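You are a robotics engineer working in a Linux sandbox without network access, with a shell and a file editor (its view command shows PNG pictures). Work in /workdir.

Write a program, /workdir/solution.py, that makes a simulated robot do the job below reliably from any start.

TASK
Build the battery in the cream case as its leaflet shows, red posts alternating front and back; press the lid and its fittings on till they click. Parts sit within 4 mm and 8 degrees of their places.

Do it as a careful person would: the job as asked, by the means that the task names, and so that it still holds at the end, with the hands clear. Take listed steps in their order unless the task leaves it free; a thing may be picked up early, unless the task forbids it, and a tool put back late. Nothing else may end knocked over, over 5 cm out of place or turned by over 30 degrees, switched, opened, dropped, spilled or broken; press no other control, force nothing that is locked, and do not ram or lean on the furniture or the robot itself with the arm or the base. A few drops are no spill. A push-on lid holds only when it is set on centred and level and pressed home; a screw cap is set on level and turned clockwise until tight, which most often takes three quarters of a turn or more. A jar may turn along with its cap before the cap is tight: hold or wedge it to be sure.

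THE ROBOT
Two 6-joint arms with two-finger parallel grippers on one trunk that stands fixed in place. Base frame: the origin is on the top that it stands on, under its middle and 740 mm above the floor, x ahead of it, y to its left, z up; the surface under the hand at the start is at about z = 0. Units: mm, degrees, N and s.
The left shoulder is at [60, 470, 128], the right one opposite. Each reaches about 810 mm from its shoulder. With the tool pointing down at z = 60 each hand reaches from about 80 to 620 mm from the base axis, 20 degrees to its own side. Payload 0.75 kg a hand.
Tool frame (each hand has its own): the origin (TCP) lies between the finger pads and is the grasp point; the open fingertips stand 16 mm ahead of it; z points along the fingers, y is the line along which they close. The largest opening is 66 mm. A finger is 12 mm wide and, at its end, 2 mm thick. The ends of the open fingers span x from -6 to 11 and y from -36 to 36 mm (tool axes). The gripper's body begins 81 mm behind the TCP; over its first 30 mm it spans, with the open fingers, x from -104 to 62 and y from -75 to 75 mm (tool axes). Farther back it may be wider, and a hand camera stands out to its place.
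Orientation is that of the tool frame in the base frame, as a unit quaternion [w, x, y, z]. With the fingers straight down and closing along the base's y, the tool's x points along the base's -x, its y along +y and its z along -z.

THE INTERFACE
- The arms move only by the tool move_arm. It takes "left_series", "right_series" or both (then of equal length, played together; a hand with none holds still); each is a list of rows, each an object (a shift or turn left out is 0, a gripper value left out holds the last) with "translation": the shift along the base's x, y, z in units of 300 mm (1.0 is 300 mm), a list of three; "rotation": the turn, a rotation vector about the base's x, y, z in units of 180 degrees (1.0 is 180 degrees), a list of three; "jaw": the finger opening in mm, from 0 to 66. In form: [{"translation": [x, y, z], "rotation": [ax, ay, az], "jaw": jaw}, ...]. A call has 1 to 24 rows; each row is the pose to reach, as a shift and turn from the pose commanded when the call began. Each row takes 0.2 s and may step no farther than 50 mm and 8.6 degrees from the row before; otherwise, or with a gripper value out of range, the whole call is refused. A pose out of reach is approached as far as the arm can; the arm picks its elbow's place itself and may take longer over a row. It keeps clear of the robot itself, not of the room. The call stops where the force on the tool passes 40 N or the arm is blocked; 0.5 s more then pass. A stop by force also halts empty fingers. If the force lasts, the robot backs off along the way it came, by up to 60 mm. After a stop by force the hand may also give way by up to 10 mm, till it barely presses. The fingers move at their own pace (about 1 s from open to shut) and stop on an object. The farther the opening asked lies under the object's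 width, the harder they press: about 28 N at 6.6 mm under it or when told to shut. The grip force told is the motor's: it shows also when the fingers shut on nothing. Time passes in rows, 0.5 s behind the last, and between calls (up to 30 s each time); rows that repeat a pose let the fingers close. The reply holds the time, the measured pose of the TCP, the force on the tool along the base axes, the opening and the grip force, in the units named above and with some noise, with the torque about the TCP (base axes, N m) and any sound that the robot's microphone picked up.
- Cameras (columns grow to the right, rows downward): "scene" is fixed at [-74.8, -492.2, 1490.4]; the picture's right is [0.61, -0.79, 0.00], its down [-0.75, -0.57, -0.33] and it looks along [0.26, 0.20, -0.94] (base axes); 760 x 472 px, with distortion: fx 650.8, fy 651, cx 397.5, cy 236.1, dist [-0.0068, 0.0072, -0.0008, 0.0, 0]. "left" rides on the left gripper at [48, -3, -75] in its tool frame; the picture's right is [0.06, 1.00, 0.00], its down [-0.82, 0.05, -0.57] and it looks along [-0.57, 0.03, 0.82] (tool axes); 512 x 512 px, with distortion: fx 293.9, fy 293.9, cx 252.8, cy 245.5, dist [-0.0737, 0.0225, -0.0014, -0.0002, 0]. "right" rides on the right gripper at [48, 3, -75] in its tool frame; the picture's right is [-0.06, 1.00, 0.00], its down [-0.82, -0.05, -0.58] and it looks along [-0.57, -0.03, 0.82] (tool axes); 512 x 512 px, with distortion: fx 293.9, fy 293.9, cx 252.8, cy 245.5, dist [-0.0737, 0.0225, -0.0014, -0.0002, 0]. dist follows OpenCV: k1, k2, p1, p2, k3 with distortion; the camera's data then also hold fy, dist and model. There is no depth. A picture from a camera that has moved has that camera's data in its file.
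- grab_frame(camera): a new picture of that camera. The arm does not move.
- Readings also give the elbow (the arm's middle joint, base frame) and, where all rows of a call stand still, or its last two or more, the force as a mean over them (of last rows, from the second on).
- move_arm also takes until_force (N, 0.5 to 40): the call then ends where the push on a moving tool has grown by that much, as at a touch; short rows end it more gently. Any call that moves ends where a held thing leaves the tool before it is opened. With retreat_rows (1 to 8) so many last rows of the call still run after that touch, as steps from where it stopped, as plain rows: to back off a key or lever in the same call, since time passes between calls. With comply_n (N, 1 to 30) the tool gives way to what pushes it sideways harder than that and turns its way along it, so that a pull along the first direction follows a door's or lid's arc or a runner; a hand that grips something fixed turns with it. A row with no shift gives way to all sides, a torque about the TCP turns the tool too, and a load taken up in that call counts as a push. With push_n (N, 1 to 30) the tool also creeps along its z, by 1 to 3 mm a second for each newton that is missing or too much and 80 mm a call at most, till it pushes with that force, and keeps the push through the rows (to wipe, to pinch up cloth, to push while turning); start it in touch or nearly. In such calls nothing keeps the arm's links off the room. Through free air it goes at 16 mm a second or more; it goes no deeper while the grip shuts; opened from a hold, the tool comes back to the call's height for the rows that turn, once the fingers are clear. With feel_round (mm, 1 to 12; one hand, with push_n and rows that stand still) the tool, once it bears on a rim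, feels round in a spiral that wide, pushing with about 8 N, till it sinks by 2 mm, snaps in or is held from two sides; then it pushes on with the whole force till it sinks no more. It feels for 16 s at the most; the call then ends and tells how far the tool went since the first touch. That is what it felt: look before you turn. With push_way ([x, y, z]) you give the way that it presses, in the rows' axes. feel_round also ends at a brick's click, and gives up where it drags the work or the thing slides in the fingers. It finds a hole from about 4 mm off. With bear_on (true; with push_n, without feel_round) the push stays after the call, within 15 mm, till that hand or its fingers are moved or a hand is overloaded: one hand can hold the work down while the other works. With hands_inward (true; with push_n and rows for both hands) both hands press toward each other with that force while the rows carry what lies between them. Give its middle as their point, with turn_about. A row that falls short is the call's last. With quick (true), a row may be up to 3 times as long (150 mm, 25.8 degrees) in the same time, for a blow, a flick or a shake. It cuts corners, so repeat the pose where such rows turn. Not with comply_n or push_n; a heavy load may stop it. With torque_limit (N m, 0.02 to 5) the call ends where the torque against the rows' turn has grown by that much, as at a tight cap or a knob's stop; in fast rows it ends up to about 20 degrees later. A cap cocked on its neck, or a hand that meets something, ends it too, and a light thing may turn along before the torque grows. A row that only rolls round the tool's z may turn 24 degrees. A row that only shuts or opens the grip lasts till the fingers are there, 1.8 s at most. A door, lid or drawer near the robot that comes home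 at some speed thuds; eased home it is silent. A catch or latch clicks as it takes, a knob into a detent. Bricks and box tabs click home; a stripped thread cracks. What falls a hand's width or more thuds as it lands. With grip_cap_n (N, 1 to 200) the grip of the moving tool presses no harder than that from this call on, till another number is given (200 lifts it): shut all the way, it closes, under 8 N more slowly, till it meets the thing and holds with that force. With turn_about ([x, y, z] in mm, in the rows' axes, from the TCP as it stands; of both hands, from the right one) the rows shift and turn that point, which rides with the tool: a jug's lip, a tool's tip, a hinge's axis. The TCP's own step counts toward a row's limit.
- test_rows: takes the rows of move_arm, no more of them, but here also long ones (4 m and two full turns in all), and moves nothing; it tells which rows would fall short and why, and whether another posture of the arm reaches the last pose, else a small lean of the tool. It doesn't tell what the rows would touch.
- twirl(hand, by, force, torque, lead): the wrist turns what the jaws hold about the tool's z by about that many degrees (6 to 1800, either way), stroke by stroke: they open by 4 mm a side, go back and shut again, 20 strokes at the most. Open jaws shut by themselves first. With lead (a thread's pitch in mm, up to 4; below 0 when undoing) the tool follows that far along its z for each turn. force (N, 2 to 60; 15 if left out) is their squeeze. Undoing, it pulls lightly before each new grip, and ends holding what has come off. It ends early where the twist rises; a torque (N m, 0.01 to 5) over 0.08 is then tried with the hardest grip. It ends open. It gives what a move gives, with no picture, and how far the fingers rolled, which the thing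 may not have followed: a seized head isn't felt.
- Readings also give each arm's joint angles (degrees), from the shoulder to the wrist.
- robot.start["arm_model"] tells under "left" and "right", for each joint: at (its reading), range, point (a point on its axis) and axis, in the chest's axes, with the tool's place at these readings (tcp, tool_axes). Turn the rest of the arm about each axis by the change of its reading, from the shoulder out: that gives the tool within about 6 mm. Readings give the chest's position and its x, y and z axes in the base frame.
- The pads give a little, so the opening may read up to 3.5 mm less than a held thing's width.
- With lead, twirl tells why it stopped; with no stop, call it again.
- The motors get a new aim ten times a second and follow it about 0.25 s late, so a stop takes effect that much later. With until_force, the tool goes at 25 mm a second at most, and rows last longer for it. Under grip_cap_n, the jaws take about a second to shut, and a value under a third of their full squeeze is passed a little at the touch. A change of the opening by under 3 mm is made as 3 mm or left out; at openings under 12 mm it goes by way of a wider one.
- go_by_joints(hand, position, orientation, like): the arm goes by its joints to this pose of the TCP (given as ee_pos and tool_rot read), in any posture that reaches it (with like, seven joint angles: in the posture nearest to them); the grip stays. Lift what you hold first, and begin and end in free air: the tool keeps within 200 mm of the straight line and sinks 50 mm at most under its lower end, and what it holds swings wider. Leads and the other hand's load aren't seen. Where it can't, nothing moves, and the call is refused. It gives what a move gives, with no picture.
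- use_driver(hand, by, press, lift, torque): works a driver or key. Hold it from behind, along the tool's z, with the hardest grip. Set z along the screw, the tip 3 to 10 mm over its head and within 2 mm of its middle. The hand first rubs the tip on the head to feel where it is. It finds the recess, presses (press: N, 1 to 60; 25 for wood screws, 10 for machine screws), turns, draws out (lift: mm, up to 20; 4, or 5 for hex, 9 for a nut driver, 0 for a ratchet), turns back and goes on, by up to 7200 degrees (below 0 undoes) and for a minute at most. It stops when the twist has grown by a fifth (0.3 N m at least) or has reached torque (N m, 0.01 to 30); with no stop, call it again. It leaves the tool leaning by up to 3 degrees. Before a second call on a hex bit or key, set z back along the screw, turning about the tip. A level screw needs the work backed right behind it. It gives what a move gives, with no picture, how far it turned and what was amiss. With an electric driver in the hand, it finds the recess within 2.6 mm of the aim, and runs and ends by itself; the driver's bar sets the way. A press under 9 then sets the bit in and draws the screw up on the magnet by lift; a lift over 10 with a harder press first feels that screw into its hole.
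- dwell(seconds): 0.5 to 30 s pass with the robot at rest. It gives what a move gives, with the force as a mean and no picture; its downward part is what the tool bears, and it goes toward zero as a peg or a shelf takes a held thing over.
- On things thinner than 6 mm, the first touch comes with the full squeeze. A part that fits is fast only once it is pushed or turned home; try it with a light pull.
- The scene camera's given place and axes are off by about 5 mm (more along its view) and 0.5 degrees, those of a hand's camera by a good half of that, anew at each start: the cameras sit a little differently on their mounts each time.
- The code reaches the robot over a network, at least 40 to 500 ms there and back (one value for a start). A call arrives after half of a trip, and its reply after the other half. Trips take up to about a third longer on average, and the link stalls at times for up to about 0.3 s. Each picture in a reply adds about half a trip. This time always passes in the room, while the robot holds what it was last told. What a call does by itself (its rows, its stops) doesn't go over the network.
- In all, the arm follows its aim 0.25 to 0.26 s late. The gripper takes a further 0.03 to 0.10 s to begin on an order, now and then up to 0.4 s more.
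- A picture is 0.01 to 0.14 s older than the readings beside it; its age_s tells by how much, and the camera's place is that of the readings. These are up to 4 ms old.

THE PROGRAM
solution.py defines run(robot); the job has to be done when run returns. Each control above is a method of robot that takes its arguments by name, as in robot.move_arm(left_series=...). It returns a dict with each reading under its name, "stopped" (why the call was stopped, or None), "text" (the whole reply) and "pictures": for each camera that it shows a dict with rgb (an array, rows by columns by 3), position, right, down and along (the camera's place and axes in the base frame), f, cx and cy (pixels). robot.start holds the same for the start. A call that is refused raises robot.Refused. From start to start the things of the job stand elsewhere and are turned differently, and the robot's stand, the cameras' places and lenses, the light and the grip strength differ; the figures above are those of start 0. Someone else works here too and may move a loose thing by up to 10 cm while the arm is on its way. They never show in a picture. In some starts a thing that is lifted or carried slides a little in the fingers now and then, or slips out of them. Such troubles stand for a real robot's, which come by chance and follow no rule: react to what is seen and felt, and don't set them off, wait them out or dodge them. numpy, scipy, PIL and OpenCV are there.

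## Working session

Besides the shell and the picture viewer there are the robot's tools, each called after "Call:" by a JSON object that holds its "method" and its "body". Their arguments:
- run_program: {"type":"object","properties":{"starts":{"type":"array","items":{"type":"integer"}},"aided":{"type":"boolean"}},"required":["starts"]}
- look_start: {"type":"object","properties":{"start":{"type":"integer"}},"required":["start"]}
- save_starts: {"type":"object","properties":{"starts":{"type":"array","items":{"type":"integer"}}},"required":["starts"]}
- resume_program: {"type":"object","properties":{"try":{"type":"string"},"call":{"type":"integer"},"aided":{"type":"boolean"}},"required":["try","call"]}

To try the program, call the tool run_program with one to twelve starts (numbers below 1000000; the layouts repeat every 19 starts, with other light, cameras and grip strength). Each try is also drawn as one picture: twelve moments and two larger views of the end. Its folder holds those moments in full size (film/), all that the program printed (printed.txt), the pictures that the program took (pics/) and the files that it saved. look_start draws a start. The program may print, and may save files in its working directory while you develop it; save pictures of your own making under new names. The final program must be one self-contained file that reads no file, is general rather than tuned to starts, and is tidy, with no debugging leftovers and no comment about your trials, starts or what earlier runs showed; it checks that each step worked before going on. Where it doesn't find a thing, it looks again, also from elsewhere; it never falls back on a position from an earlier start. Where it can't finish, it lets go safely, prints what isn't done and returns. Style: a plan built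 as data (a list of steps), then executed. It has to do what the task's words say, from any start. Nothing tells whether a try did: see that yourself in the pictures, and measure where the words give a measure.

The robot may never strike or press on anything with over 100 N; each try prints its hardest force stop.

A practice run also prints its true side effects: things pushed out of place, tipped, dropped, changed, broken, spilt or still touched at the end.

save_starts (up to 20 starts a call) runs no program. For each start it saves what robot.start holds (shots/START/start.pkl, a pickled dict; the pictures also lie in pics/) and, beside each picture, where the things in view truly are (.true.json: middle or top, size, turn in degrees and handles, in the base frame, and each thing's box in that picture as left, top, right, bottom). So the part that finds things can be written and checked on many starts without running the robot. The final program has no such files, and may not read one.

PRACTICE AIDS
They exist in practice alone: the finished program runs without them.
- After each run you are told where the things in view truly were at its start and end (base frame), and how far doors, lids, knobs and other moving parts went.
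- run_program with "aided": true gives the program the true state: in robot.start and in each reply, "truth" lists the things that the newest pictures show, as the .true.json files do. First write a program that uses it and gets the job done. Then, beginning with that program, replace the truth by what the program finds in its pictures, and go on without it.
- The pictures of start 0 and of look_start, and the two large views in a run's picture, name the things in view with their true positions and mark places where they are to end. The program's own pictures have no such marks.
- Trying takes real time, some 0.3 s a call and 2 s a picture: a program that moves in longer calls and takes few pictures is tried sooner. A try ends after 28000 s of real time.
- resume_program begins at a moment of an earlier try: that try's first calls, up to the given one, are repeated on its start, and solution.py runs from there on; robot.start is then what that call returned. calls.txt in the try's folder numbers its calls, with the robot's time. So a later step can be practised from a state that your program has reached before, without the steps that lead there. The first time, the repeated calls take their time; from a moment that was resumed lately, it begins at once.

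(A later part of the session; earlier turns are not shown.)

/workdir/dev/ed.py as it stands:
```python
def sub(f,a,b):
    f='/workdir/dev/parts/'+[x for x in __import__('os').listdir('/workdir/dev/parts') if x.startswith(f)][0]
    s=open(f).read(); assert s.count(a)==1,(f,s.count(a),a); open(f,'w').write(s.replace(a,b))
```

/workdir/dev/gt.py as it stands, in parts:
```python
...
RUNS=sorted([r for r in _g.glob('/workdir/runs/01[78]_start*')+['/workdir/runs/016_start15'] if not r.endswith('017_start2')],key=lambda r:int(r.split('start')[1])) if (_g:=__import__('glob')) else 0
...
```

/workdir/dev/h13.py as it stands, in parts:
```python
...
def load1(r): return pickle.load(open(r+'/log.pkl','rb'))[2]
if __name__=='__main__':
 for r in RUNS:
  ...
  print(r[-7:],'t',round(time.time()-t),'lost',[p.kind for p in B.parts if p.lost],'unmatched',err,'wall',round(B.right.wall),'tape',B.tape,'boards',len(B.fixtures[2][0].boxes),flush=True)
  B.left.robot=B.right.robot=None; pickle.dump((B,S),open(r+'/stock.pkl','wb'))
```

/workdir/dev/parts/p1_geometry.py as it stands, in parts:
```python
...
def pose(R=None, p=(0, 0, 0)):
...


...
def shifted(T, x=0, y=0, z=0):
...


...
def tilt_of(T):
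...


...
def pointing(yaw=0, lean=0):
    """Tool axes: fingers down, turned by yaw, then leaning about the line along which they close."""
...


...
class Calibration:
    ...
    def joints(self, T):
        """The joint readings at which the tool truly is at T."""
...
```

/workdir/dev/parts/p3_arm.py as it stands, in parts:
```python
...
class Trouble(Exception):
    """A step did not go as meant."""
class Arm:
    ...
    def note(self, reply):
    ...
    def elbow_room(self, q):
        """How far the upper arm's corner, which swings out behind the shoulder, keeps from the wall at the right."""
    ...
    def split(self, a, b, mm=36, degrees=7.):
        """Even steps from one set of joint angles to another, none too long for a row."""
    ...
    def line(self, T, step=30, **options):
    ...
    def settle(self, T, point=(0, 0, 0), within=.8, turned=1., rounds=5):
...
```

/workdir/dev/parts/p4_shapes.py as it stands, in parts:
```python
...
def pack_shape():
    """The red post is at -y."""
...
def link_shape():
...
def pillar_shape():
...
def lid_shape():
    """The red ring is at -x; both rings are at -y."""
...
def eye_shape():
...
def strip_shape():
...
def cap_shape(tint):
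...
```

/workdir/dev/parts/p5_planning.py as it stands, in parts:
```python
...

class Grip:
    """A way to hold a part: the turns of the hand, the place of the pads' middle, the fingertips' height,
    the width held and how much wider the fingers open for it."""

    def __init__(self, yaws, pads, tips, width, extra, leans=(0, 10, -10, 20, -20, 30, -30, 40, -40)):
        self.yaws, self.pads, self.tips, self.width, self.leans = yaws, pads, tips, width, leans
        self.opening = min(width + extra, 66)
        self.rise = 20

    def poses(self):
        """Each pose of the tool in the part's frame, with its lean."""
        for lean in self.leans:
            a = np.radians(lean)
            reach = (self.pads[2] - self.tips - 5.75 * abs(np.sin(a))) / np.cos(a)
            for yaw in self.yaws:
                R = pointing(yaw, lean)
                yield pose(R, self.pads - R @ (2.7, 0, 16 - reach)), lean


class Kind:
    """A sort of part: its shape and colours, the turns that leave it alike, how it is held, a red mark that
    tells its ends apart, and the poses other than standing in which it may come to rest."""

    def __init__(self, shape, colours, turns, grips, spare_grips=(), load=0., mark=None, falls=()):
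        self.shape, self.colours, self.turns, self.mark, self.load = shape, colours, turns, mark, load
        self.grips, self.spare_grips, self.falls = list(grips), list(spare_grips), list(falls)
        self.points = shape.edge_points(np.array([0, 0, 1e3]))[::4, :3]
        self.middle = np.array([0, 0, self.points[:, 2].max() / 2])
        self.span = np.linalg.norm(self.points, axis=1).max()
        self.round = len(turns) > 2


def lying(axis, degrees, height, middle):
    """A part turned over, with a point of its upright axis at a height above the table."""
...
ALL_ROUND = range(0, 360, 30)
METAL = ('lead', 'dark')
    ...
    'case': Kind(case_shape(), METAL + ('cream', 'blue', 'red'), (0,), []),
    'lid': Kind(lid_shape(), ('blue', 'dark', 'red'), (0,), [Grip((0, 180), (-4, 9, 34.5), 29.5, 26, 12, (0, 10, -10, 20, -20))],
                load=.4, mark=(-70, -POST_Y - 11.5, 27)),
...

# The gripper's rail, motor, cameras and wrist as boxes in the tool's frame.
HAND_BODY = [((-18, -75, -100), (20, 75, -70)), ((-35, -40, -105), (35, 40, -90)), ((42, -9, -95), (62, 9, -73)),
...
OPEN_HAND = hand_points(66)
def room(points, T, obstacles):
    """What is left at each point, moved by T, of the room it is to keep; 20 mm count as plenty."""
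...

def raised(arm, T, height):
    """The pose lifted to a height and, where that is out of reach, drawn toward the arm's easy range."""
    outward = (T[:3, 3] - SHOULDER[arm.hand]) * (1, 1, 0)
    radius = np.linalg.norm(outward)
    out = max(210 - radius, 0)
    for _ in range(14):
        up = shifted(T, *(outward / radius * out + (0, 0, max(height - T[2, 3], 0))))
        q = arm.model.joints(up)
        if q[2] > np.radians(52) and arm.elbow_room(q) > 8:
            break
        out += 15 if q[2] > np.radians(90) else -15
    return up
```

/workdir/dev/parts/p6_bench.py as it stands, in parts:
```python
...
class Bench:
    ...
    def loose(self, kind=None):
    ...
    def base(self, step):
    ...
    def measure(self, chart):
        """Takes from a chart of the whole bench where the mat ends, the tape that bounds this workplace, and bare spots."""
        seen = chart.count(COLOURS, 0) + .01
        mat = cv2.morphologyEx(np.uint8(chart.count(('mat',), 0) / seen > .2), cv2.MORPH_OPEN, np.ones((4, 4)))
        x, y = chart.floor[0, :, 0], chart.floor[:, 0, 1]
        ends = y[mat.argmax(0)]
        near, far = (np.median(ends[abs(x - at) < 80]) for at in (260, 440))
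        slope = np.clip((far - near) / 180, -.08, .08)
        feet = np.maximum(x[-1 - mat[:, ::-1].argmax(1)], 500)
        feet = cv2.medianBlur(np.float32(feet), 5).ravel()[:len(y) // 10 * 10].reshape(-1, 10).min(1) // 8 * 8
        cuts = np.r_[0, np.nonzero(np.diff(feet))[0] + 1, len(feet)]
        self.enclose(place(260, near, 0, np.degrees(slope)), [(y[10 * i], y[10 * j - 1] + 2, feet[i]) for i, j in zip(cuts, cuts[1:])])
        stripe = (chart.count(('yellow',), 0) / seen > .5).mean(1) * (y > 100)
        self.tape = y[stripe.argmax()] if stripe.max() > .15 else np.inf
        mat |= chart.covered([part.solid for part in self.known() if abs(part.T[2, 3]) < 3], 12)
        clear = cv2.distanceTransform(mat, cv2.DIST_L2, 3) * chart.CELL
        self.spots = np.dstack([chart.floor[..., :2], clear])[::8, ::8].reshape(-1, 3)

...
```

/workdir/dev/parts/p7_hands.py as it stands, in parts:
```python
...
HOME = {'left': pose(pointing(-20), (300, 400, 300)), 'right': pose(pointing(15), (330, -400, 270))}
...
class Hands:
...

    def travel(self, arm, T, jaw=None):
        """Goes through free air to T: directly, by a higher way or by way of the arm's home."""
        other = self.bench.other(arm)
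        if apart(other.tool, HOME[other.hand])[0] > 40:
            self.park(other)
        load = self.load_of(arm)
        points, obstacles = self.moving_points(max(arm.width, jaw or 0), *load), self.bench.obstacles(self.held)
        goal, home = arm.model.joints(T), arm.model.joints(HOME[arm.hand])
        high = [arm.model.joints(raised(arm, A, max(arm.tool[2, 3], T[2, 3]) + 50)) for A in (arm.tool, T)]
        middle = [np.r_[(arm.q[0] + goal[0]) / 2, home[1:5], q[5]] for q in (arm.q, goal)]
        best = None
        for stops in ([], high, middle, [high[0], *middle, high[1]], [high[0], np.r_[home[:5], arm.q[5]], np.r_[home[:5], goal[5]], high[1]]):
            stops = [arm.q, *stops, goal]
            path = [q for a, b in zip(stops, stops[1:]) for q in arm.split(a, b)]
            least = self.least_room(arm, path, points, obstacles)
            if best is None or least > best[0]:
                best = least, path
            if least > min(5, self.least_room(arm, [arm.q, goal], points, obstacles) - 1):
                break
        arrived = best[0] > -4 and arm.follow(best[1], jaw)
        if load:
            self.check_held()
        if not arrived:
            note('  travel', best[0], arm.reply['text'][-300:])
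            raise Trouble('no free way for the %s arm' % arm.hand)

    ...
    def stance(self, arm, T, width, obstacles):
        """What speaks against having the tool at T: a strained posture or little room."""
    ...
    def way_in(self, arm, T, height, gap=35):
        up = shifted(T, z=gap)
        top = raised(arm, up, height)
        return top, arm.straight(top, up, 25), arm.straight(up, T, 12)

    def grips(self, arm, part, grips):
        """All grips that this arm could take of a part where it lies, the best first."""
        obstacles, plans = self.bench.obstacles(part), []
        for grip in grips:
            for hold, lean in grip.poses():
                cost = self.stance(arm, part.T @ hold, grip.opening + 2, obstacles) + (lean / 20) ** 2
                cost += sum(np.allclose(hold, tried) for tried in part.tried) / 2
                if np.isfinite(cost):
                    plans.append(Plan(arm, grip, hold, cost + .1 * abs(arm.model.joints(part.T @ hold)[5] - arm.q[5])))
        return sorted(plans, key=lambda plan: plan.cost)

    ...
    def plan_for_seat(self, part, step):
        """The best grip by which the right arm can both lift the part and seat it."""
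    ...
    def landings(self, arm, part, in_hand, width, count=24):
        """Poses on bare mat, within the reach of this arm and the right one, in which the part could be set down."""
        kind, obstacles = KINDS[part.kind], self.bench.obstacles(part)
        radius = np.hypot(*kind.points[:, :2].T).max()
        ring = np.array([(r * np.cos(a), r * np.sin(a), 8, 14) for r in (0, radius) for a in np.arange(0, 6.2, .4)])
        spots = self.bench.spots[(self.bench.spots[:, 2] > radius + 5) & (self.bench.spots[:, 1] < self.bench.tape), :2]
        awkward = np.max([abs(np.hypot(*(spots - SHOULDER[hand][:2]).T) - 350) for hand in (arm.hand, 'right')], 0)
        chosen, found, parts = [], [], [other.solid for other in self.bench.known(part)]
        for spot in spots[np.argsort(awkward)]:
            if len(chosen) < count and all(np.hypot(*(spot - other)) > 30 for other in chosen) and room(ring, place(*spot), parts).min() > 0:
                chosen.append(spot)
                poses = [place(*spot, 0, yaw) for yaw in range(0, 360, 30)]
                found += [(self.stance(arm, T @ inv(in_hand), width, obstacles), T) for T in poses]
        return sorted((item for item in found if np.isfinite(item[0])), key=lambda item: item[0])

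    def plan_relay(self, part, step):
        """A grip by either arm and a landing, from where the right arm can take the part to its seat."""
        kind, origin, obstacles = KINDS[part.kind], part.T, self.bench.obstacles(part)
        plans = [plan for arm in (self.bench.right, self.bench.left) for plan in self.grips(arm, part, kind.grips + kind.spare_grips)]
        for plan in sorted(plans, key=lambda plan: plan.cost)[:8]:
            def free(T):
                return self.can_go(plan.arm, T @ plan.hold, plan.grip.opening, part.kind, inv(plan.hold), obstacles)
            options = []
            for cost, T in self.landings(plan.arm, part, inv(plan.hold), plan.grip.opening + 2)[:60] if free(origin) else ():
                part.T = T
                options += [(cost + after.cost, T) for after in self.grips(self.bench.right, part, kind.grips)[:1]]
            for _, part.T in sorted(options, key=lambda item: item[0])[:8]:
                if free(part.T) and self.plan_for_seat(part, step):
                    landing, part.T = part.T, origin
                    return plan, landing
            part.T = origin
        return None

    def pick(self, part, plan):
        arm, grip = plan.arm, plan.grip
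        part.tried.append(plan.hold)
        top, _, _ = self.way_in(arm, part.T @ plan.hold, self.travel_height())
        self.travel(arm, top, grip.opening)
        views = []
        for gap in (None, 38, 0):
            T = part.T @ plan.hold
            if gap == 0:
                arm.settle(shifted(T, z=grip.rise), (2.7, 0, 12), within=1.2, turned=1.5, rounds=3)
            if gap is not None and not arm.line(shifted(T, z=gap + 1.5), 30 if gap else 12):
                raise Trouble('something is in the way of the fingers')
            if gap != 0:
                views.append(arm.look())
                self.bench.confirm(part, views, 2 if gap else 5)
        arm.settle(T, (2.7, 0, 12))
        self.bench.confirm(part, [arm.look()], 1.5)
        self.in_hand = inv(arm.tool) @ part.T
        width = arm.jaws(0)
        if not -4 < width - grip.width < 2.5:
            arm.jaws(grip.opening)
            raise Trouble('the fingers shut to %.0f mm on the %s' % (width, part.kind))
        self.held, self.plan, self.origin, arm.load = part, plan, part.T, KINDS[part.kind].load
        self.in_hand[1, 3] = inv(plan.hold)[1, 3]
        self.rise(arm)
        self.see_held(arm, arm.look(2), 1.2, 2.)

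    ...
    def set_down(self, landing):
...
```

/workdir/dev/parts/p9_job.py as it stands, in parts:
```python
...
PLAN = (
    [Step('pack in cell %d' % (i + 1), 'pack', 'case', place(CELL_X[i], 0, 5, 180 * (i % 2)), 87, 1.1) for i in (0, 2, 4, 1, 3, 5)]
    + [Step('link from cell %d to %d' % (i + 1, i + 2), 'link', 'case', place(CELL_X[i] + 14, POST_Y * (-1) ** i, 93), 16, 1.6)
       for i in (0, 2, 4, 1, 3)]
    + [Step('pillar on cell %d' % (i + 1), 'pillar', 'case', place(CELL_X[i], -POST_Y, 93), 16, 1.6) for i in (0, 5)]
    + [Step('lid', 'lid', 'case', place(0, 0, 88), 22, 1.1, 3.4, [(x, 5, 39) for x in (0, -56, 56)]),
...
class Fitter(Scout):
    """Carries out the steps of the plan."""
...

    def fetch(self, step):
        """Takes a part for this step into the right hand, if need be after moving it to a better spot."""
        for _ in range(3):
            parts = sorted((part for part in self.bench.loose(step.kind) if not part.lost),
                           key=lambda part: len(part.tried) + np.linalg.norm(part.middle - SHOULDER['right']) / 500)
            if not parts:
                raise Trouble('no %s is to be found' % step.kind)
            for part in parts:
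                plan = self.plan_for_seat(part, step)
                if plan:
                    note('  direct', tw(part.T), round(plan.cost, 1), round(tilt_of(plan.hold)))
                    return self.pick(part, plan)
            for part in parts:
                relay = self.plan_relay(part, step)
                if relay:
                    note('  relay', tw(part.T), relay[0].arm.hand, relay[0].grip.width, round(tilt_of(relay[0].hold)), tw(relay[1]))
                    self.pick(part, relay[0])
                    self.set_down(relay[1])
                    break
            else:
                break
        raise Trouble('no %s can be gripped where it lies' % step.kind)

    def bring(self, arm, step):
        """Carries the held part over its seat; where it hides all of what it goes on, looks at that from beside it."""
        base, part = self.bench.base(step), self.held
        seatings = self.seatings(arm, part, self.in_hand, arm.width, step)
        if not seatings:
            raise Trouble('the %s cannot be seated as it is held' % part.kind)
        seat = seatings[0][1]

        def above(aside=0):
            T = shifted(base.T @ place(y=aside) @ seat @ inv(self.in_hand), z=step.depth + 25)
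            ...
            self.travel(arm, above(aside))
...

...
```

```bash
cd /workdir/dev; python - <<'E'
from ed import sub
f='parts/p5_planning.py'; s=open(f).read()
a=s.index('class Grip:'); b=s.index('class Kind:')
s=s[:a]+'''class Grip:
    """A way to hold a part: the turns of the hand, the place of the pads' middle, the fingertips' lowest height,
    the width held and how much wider the fingers open for it. The hand may lean along the part, roll across
    it and slide along it."""

    def __init__(self, yaws, pads, tips, width, extra, lean=40, rolls=(0,), slides=(0,)):
        self.width, self.opening, self.holds = width, min(width + extra, 66), []
        for lean, roll, slide, yaw in itertools.product(range(-lean, lean + 1, 10), rolls, slides, yaws):
            R = pointing(yaw, lean) @ rx(np.radians(roll))
            reach = (pads[2] - tips - abs(R[2, :2]) @ (5.75, self.opening / 2 + 2)) / -R[2, 2]
            if reach > 2:
                cost = (lean / 20) ** 2 + abs(roll) / 7 + abs(slide) / 15
                self.holds.append((pose(R, np.add(pads, (slide, 0, 0)) - R @ (2.7, 0, 16 - reach)), cost))


'''+s[b:]
a=s.index("    'lid': Kind("); b=s.index("# The gripper's rail")
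s=s[:a]+'''    'lid': Kind(lid_shape(), ('blue', 'dark', 'red'), (0,), [Grip((0, 180), (-4, 9, 34.5), 29.5, 26, 12, 20)],
                load=.4, mark=(-70, -POST_Y - 11.5, 27)),
    'pack': Kind(pack_shape(), METAL + ('red', 'cream'), (0,), [Grip((0, 180), (0, 0, 97.5), 91.5, 52, 14, 20)],
                 [Grip((90, 270), (0, 0, 61), 50, 23, 22)], load=1., mark=(0, -POST_Y, 81),
                 falls=[lying(ry, tilt, height, 52) for tilt, height in ((90, 13), (-90, 13), (79, 25), (-79, 25))]),
    'strip': Kind(strip_shape(), ('yellow',), (0, 180), [Grip((0, 180), (0, 0, 15.5), 10.5, 18, 13)],
                  [Grip((0, 180), (0, 0, 15), 9, 18, 9, slides=(-25, 0, 25)),
                   Grip((0, 180), (0, 0, 14), 2.5, 21, 9, 20, (-28, 28), (-25, 0, 25))]),
    'eye': Kind(eye_shape(), ('green',), ALL_ROUND, [Grip(ALL_ROUND, (0, 0, 13), 9, 16.6, 13, 30)],
                [Grip(ALL_ROUND, (0, 0, 12), 5, 16.6, 9, 50)]),
    'red cap': Kind(cap_shape(RED), ('red',), ALL_ROUND, [Grip(ALL_ROUND, (0, 0, 16), 9, 24, 13)],
                    [Grip(ALL_ROUND, (0, 0, 17), 10, 24, 9, 50)]),
    'black cap': Kind(cap_shape(-BRIGHT), METAL, ALL_ROUND, [Grip(ALL_ROUND, (0, 0, 16), 9, 24, 13)],
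                      [Grip(ALL_ROUND, (0, 0, 17), 10, 24, 9, 50)]),
    'link': Kind(link_shape(), METAL, (0, 180), [Grip((0, 180), (0, 0, 7), 2.5, 17, 13)],
                 [Grip((90, 270), (0, 0, 7), 2.5, 46, 11), Grip((0, 180), (0, 0, 7.5), 2.5, 17, 8, slides=(-14, 0, 14)),
                  Grip((0, 180), (0, 0, 9), 2, 18, 8, 20, (-14, 14), (-14, 0, 14))]),
    'pillar': Kind(pillar_shape(), METAL, ALL_ROUND, [Grip(ALL_ROUND, (0, 0, 29), 21, 15, 14)],
                   [Grip(ALL_ROUND, (0, 0, 31), 24, 15, 9, 50)]),
}

'''+s[b:]
a=s.index('def raised(')
s=s[:a]+'''def backed(T, gap):
    """The pose drawn back from what it grips, as nearly straight up as the fingers' faces allow."""
    way = (0, 0, 1) - T[2, 1] * T[:3, 1]
    return shifted(T, *way * gap / way[2])
'''
open(f,'w').write(s)

sub('p7','''    def travel(self, arm, T, jaw=None):''','''    def raised(self, arm, T, height):
        """The pose lifted to a height and, where that is out of reach or near a wall, shifted into the arm's easy range."""
        up = shifted(T, z=max(height - T[2, 3], 0))
        outward = (up[:3, 3] - SHOULDER[arm.hand]) * (1, 1, 0)
        radius = np.linalg.norm(outward)
        for far in range(0, 210, 15):
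            for turn in (180, 0, 50, -50, 130, -130, 90, -90)[:1 + 7 * bool(far)]:
                goal = shifted(up, *rz(np.radians(turn)) @ outward * far / radius)
                if np.hypot(*(goal[:3, 3] - SHOULDER[arm.hand])[:2]) > 205:
                    q = arm.model.joints(goal)
                    if q[2] > np.radians(52) and arm.elbow_room(q) > 8 and room(OPEN_HAND, goal, self.bench.fixtures).min() > 6:
                        return goal
        return up

    def travel(self, arm, T, jaw=None):''')
import re
for f in ('parts/p7_hands.py','parts/p9_job.py'):
    s=open(f).read(); s=re.sub(r'(?<![\w.])raised\(arm','self.raised(arm',s); open(f,'w').write(s)
sub('p7','''        up = shifted(T, z=gap)
        top =''','''        up = backed(T, gap)
        top =''')
sub('p7','''            for hold, lean in grip.poses():
                cost = self.stance(arm, part.T @ hold, grip.opening + 2, obstacles) + (lean / 20) ** 2
''','''            for hold, cost in grip.holds:
                cost += self.stance(arm, part.T @ hold, grip.opening + 2, obstacles)
''')
sub('p7','arm.settle(shifted(T, z=grip.rise),','arm.settle(backed(T, 20),')
sub('p7','arm.line(shifted(T, z=gap + 1.5), 30','arm.line(backed(T, gap + 1.5), 30')
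sub('p7','''        chosen, found, parts = [],''','''        awkward += .15 * np.hypot(*(spots - part.T[:2, 3]).T)
        chosen, found, parts = [],''')
sub('p7','''        """A grip by either arm and a landing, from where the right arm can take the part to its seat."""''','''        """A grip by either arm and a landing where the right arm can take the part, and for a step to its seat."""''')
sub('p7','''        for plan in sorted(plans, key=lambda plan: plan.cost)[:8]:''','''        for plan in sorted(plans, key=lambda plan: plan.cost)[:30]:''')
sub('p7','''if free(part.T) and self.plan_for_seat(part, step):''','''if free(part.T) and (step is None or self.plan_for_seat(part, step)):''')
sub('p7','''                    return plan, landing
            part.T = origin
        return None
''','''                    return part, plan, landing
            part.T = origin
        return None

    def plan_clearing(self, part, step):
        """A relay of the loose neighbour that keeps the fingers from this part."""
        for other in sorted(self.bench.loose(), key=lambda other: np.inf if other.lost else np.linalg.norm(other.middle - part.middle))[1:5]:
            if other is not self.bench.case and not other.lost:
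                other.lost = True
                helps = self.plan_for_seat(part, step) or self.plan_relay(part, step)
                other.lost = False
                relay = helps and self.plan_relay(other, None, part)
                if relay:
                    return relay
        return None
''')
sub('p7','''    def plan_relay(self, part, step):''','''    def plan_relay(self, part, step, away_from=None):''')
sub('p7','''                part.T = T
                options += [(cost''','''                part.T = T
                cost += 0 if away_from is None else 1e3 / np.linalg.norm(part.middle - away_from.middle)
                options += [(cost''')
sub('p6_','''        feet = cv2.medianBlur(np.float32(feet), 5).ravel()[:len(y) // 10 * 10].reshape(-1, 10).min(1) // 8 * 8
''','''        feet = cv2.morphologyEx(cv2.medianBlur(np.float32(feet), 5), cv2.MORPH_CLOSE, np.ones((91, 1)))
        feet = feet.ravel()[:len(y) // 10 * 10].reshape(-1, 10).min(1) // 6 * 6
''')
f='parts/p9_job.py'; s=open(f).read()
a=s.index('    def fetch('); b=s.index('    def bring(')
s=s[:a]+'''    def fetch(self, step):
        """Takes a part for this step into the right hand, if need be after moving it or its neighbour to a better spot."""
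        for _ in range(4):
            parts = sorted((part for part in self.bench.loose(step.kind) if not part.lost),
                           key=lambda part: len(part.tried) + np.linalg.norm(part.middle - SHOULDER['right']) / 500)
            if not parts:
                raise Trouble('no %s is to be found' % step.kind)
            for part in parts:
                plan = self.plan_for_seat(part, step)
                if plan:
                    note('  direct', tw(part.T), round(plan.cost, 1), round(tilt_of(plan.hold)))
                    return self.pick(part, plan)
            relay = next(filter(None, (planner(part, step) for planner in (self.plan_relay, self.plan_clearing) for part in parts)), None)
            if relay is None:
                break
            part, plan, landing = relay
            note('  relay', part.kind, tw(part.T), plan.arm.hand, plan.grip.width, round(tilt_of(plan.hold)), tw(landing))
            self.pick(part, plan)
            self.set_down(landing)
        raise Trouble('no %s can be gripped where it lies' % step.kind)

'''+s[b:]
open(f,'w').write(s)
E
cat > h16.py <<'E'
from h13 import *
class Mock:
    class Refused(Exception): pass
    def test_rows(s,**k): return {'text':''}
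def dry(B):
    B.left.robot=B.right.robot=Mock(); F=Fitter(B); out=[]; last=[None]
    for a in (B.left,B.right): a.q=a.aim=a.model.joints(HOME[a.hand])
    def pick(p,plan): last[0]=p,plan,p.T
    def down(T):
        p,plan,o=last[0]; p.T=T; out.append('[%s %s w%d t%d c%.1f %s>%s]'%(p.kind,plan.arm.hand[0],plan.grip.width,180-tilt_of(plan.hold),plan.cost,o[:2,3].round().astype(int),T[:2,3].round().astype(int)))
    F.pick,F.set_down=pick,down
    for step in PLAN:
        try: F.fetch(step); got=last[0][0]; out.append('%s%.1f'%(step.kind[0],last[0][1].cost))
        except Trouble as e:
            ps=[p for p in B.loose(step.kind) if not p.lost]
            if not ps: continue
            got=ps[0]; out.append('\n   FAIL %s %s\n'%(step.name,tw(got.T).round()))
        got.on,got.seat=B.base(step),step.seat; B.put(got.on,got.on.T)
    return ' '.join(out)
if __name__=='__main__':
  for r in RUNS:
    if len(sys.argv)>1 and r.split('start')[1] not in sys.argv[1:]: continue
    B,S=pickle.load(open(r+'/stock.pkl','rb'))
    t=time.time(); print(r[-7:],dry(B),round(time.time()-t),flush=True)
E
(python h13.py 0 1 3 4 5 >/dev/null; python h16.py 0 1 3 4 5) > /tmp/o1 2>&1 & (python h13.py 9 11 12 15 16 >/dev/null; python h16.py 9 11 12 15 16) > /tmp/o2 2>&1; wait; cat /tmp/o1 /tmp/o2 | sed 's/ [plesrb]0\.[0-9]//g'
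```

```text
_start0 [pack r w23 t30 c2.4 [470   1]>[ 440 -488]] [pack l w23 t0 c0.0 [175 144]>[152 -24]] [pack l w52 t0 c0.1 [378 170]>[152   8]] [pack l w23 t10 c0.6 [466 126]>[136 -56]] [link r w46 t10 c1.4 [ 221 -623]>[ 376 -488]] b1.1 22
_start1 [pack l w52 t19 c1.2 [63 81]>[200 -56]] [pack l w52 t0 c0.0 [ 95 189]>[152   8]] [pack l w52 t0 c0.0 [266 170]>[168   8]] [pack l w23 t19 c1.4 [474  60]>[136 -24]] [pack l w23 t0 c0.0 [191 285]>[152   8]] p2.3 s1.3 s1.1 r1.1 b1.1 21
_start3 [pack l w23 t10 c0.3 [437  62]>[168  -8]] [pack l w52 t0 c0.1 [331 125]>[152  -8]] [pack l w23 t30 c3.3 [552 131]>[136 -24]] [pack l w52 t0 c0.0 [435 228]>[152  -8]] l1.2 l1.5 [link r w17 t30 c2.3 [  75 -343]>[ 408 -456]] [strip r w18 t19 c3.6 [ 357 -175]>[ 344 -312]] 26
_start4 p3.4 [pack l w52 t0 c0.0 [196 173]>[168   8]] [pack l w23 t10 c0.4 [472 102]>[168   8]] [pack l w52 t0 c0.1 [250 229]>[168   8]] [pack l w52 t0 c0.6 [519 200]>[152   8]] l1.6 [link r w17 t30 c3.9 [  64 -348]>[ 408 -456]] [link l w46 t10 c0.6 [130 -68]>[152  24]] p2.3 b2.4 24
_start5 p1.1 [pack l w23 t0 c0.0 [173 118]>[168   8]] p1.3 [pack l w52 t0 c0.0 [274 119]>[152   8]] [pack l w52 t0 c0.0 [193 197]>[152   8]] [pack l w52 t10 c0.3 [490 121]>[232 -24]] l1.1 l4.2 r1.2 18
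_start9 p1.4 [pack l w23 t0 c0.1 [100 191]>[152   8]] [pack l w52 t0 c0.0 [226 248]>[152   8]] [pack l w23 t0 c0.1 [447 177]>[152   8]] [pack l w52 t0 c0.1 [390 250]>[152   8]] l2.0 l1.1 s1.1 r2.5 18
start11 [pack l w23 t19 c2.5 [99 49]>[152 -24]] [pack l w52 t0 c0.0 [232 127]>[168 -24]] [pack l w52 t19 c1.9 [459  25]>[200 -24]] [pack l w23 t0 c0.0 [438 141]>[168 -24]] [pack l w52 t19 c2.6 [209 237]>[184 -24]] l2.2 21
start12 p1.2 p2.5 [pack l w52 t0 c0.0 [268 118]>[152   8]] [pack l w52 t10 c0.5 [475  90]>[168   8]] [pack l w52 t0 c0.0 [152 228]>[152   8]] [pack l w52 t0 c0.0 [487 202]>[152   8]] s2.5 18
start15 p1.2 p1.4 [pack r w23 t19 c1.2 [476 -42]>[ 440 -440]] [pack l w52 t19 c2.1 [308 139]>[152 -56]] [pack l w23 t40 c6.0 [557  86]>[168   8]] l1.0 [strip r w21 t28 c4.1 [ 380 -213]>[ 408 -488]] 21
start16 p1.3 [pack l w23 t0 c0.2 [146  60]>[152 -56]] [pack l w23 t0 c0.1 [ 53 173]>[152 -56]] [pack l w23 t0 c0.0 [209 194]>[152 -56]] [pack l w52 t19 c1.3 [524 109]>[152 -56]] p1.7 [link r w46 t19 c2.0 [ 90 -24]>[ 104 -152]] 18
```

```bash
cd /workdir/dev; wc -l parts/*.py; cat lab.py; cat ed.py
```

```text
  204 parts/p1_geometry.py
  276 parts/p2_vision.py
  202 parts/p3_arm.py
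   94 parts/p4_shapes.py
  111 parts/p5_planning.py
  123 parts/p6_bench.py
  201 parts/p6a_find.py
  281 parts/p7_hands.py
  196 parts/p8_scout.py
  220 parts/p9_job.py
 1908 total
import os,sys; os.environ['OPENBLAS_NUM_THREADS']='1'
sys.path.insert(0,'/workdir/dev')
import glob as _g, pickle, time
for _f in sorted(_g.glob('/workdir/dev/parts/p*.py')): exec(compile(open(_f).read(),_f,'exec'))
np.set_printoptions(precision=2,suppress=True,linewidth=170)
from rec import Rec,load
from zoom import *
def known(arm,s):
    c,W=pickle.load(open('/workdir/dev/g5.pkl','rb'))[s,arm.hand]; arm.model.adopt(c.x.copy()); return W
def draw(view,items,k=2,pad=15,crop=True,others=()):
    O=[outline(view,sh,T,[o for o in list(items)+list(others) if o[1] is not T]) for sh,T in items]; uv=np.vstack([o[1] for o in O])
    rgb=view.rgb.clip(0,255).astype(np.uint8)
    if len(uv)==0: return rgb
    lo=np.maximum(uv.min(0)-pad,0).astype(int) if crop else np.zeros(2,int); hi=np.minimum(uv.max(0)+pad,view.size).astype(int) if crop else view.size
    im=cv2.resize(rgb[lo[1]:hi[1],lo[0]:hi[0]],None,fx=k,fy=k,interpolation=cv2.INTER_CUBIC)
    for P,uv,n,hue in O:
        if len(P)==0: continue
        off,w=nearest_steps(view,uv,n,hue,1)
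        for u,o,ww in zip(uv,off,w):
            p=((u-lo+.5)*k-.5)*16; cv2.circle(im,(int(p[0]),int(p[1])),16,(0,255,0) if ww>0 and abs(o)<1 else (255,0,255),-1,cv2.LINE_AA,4)
    return im
def tw(T): v=untwist(T); return np.r_[v[:3],np.degrees(v[3:])]
def logviews(path,s,h='right'):
    L=load(path); m=Calibration(h,L[0][2]); c,W=pickle.load(open('/workdir/dev/g5.pkl','rb'))[s,h]; m.adopt(c.x); out=[]; last=L[0][2]
    for n,k,r in L:
        if 'time' in r: last=r
        if n=='grab_frame' and k['camera']==h:
            p=r['pictures'][h]; q=backward(h,camera_pose(p)@inv(m.mount)); v=View(p,m.tool(q)@m.eye); v.mask_fingers(m.eye,last[h+'_width'],4); v.q=q; v.tool=m.tool(q); v.truth=r.get('truth'); out.append(v)
    return out,W,m
_nf=[None]
def note(*a):
    if _nf[0] is None: _nf[0]=open("notes.txt" if "runs" in os.getcwd() else "/tmp/notes.txt","w")
    print(*a,file=_nf[0],flush=True)
def sub(f,a,b):
    f='/workdir/dev/parts/'+[x for x in __import__('os').listdir('/workdir/dev/parts') if x.startswith(f)][0]
    s=open(f).read(); assert s.count(a)==1,(f,s.count(a),a); open(f,'w').write(s.replace(a,b))
```

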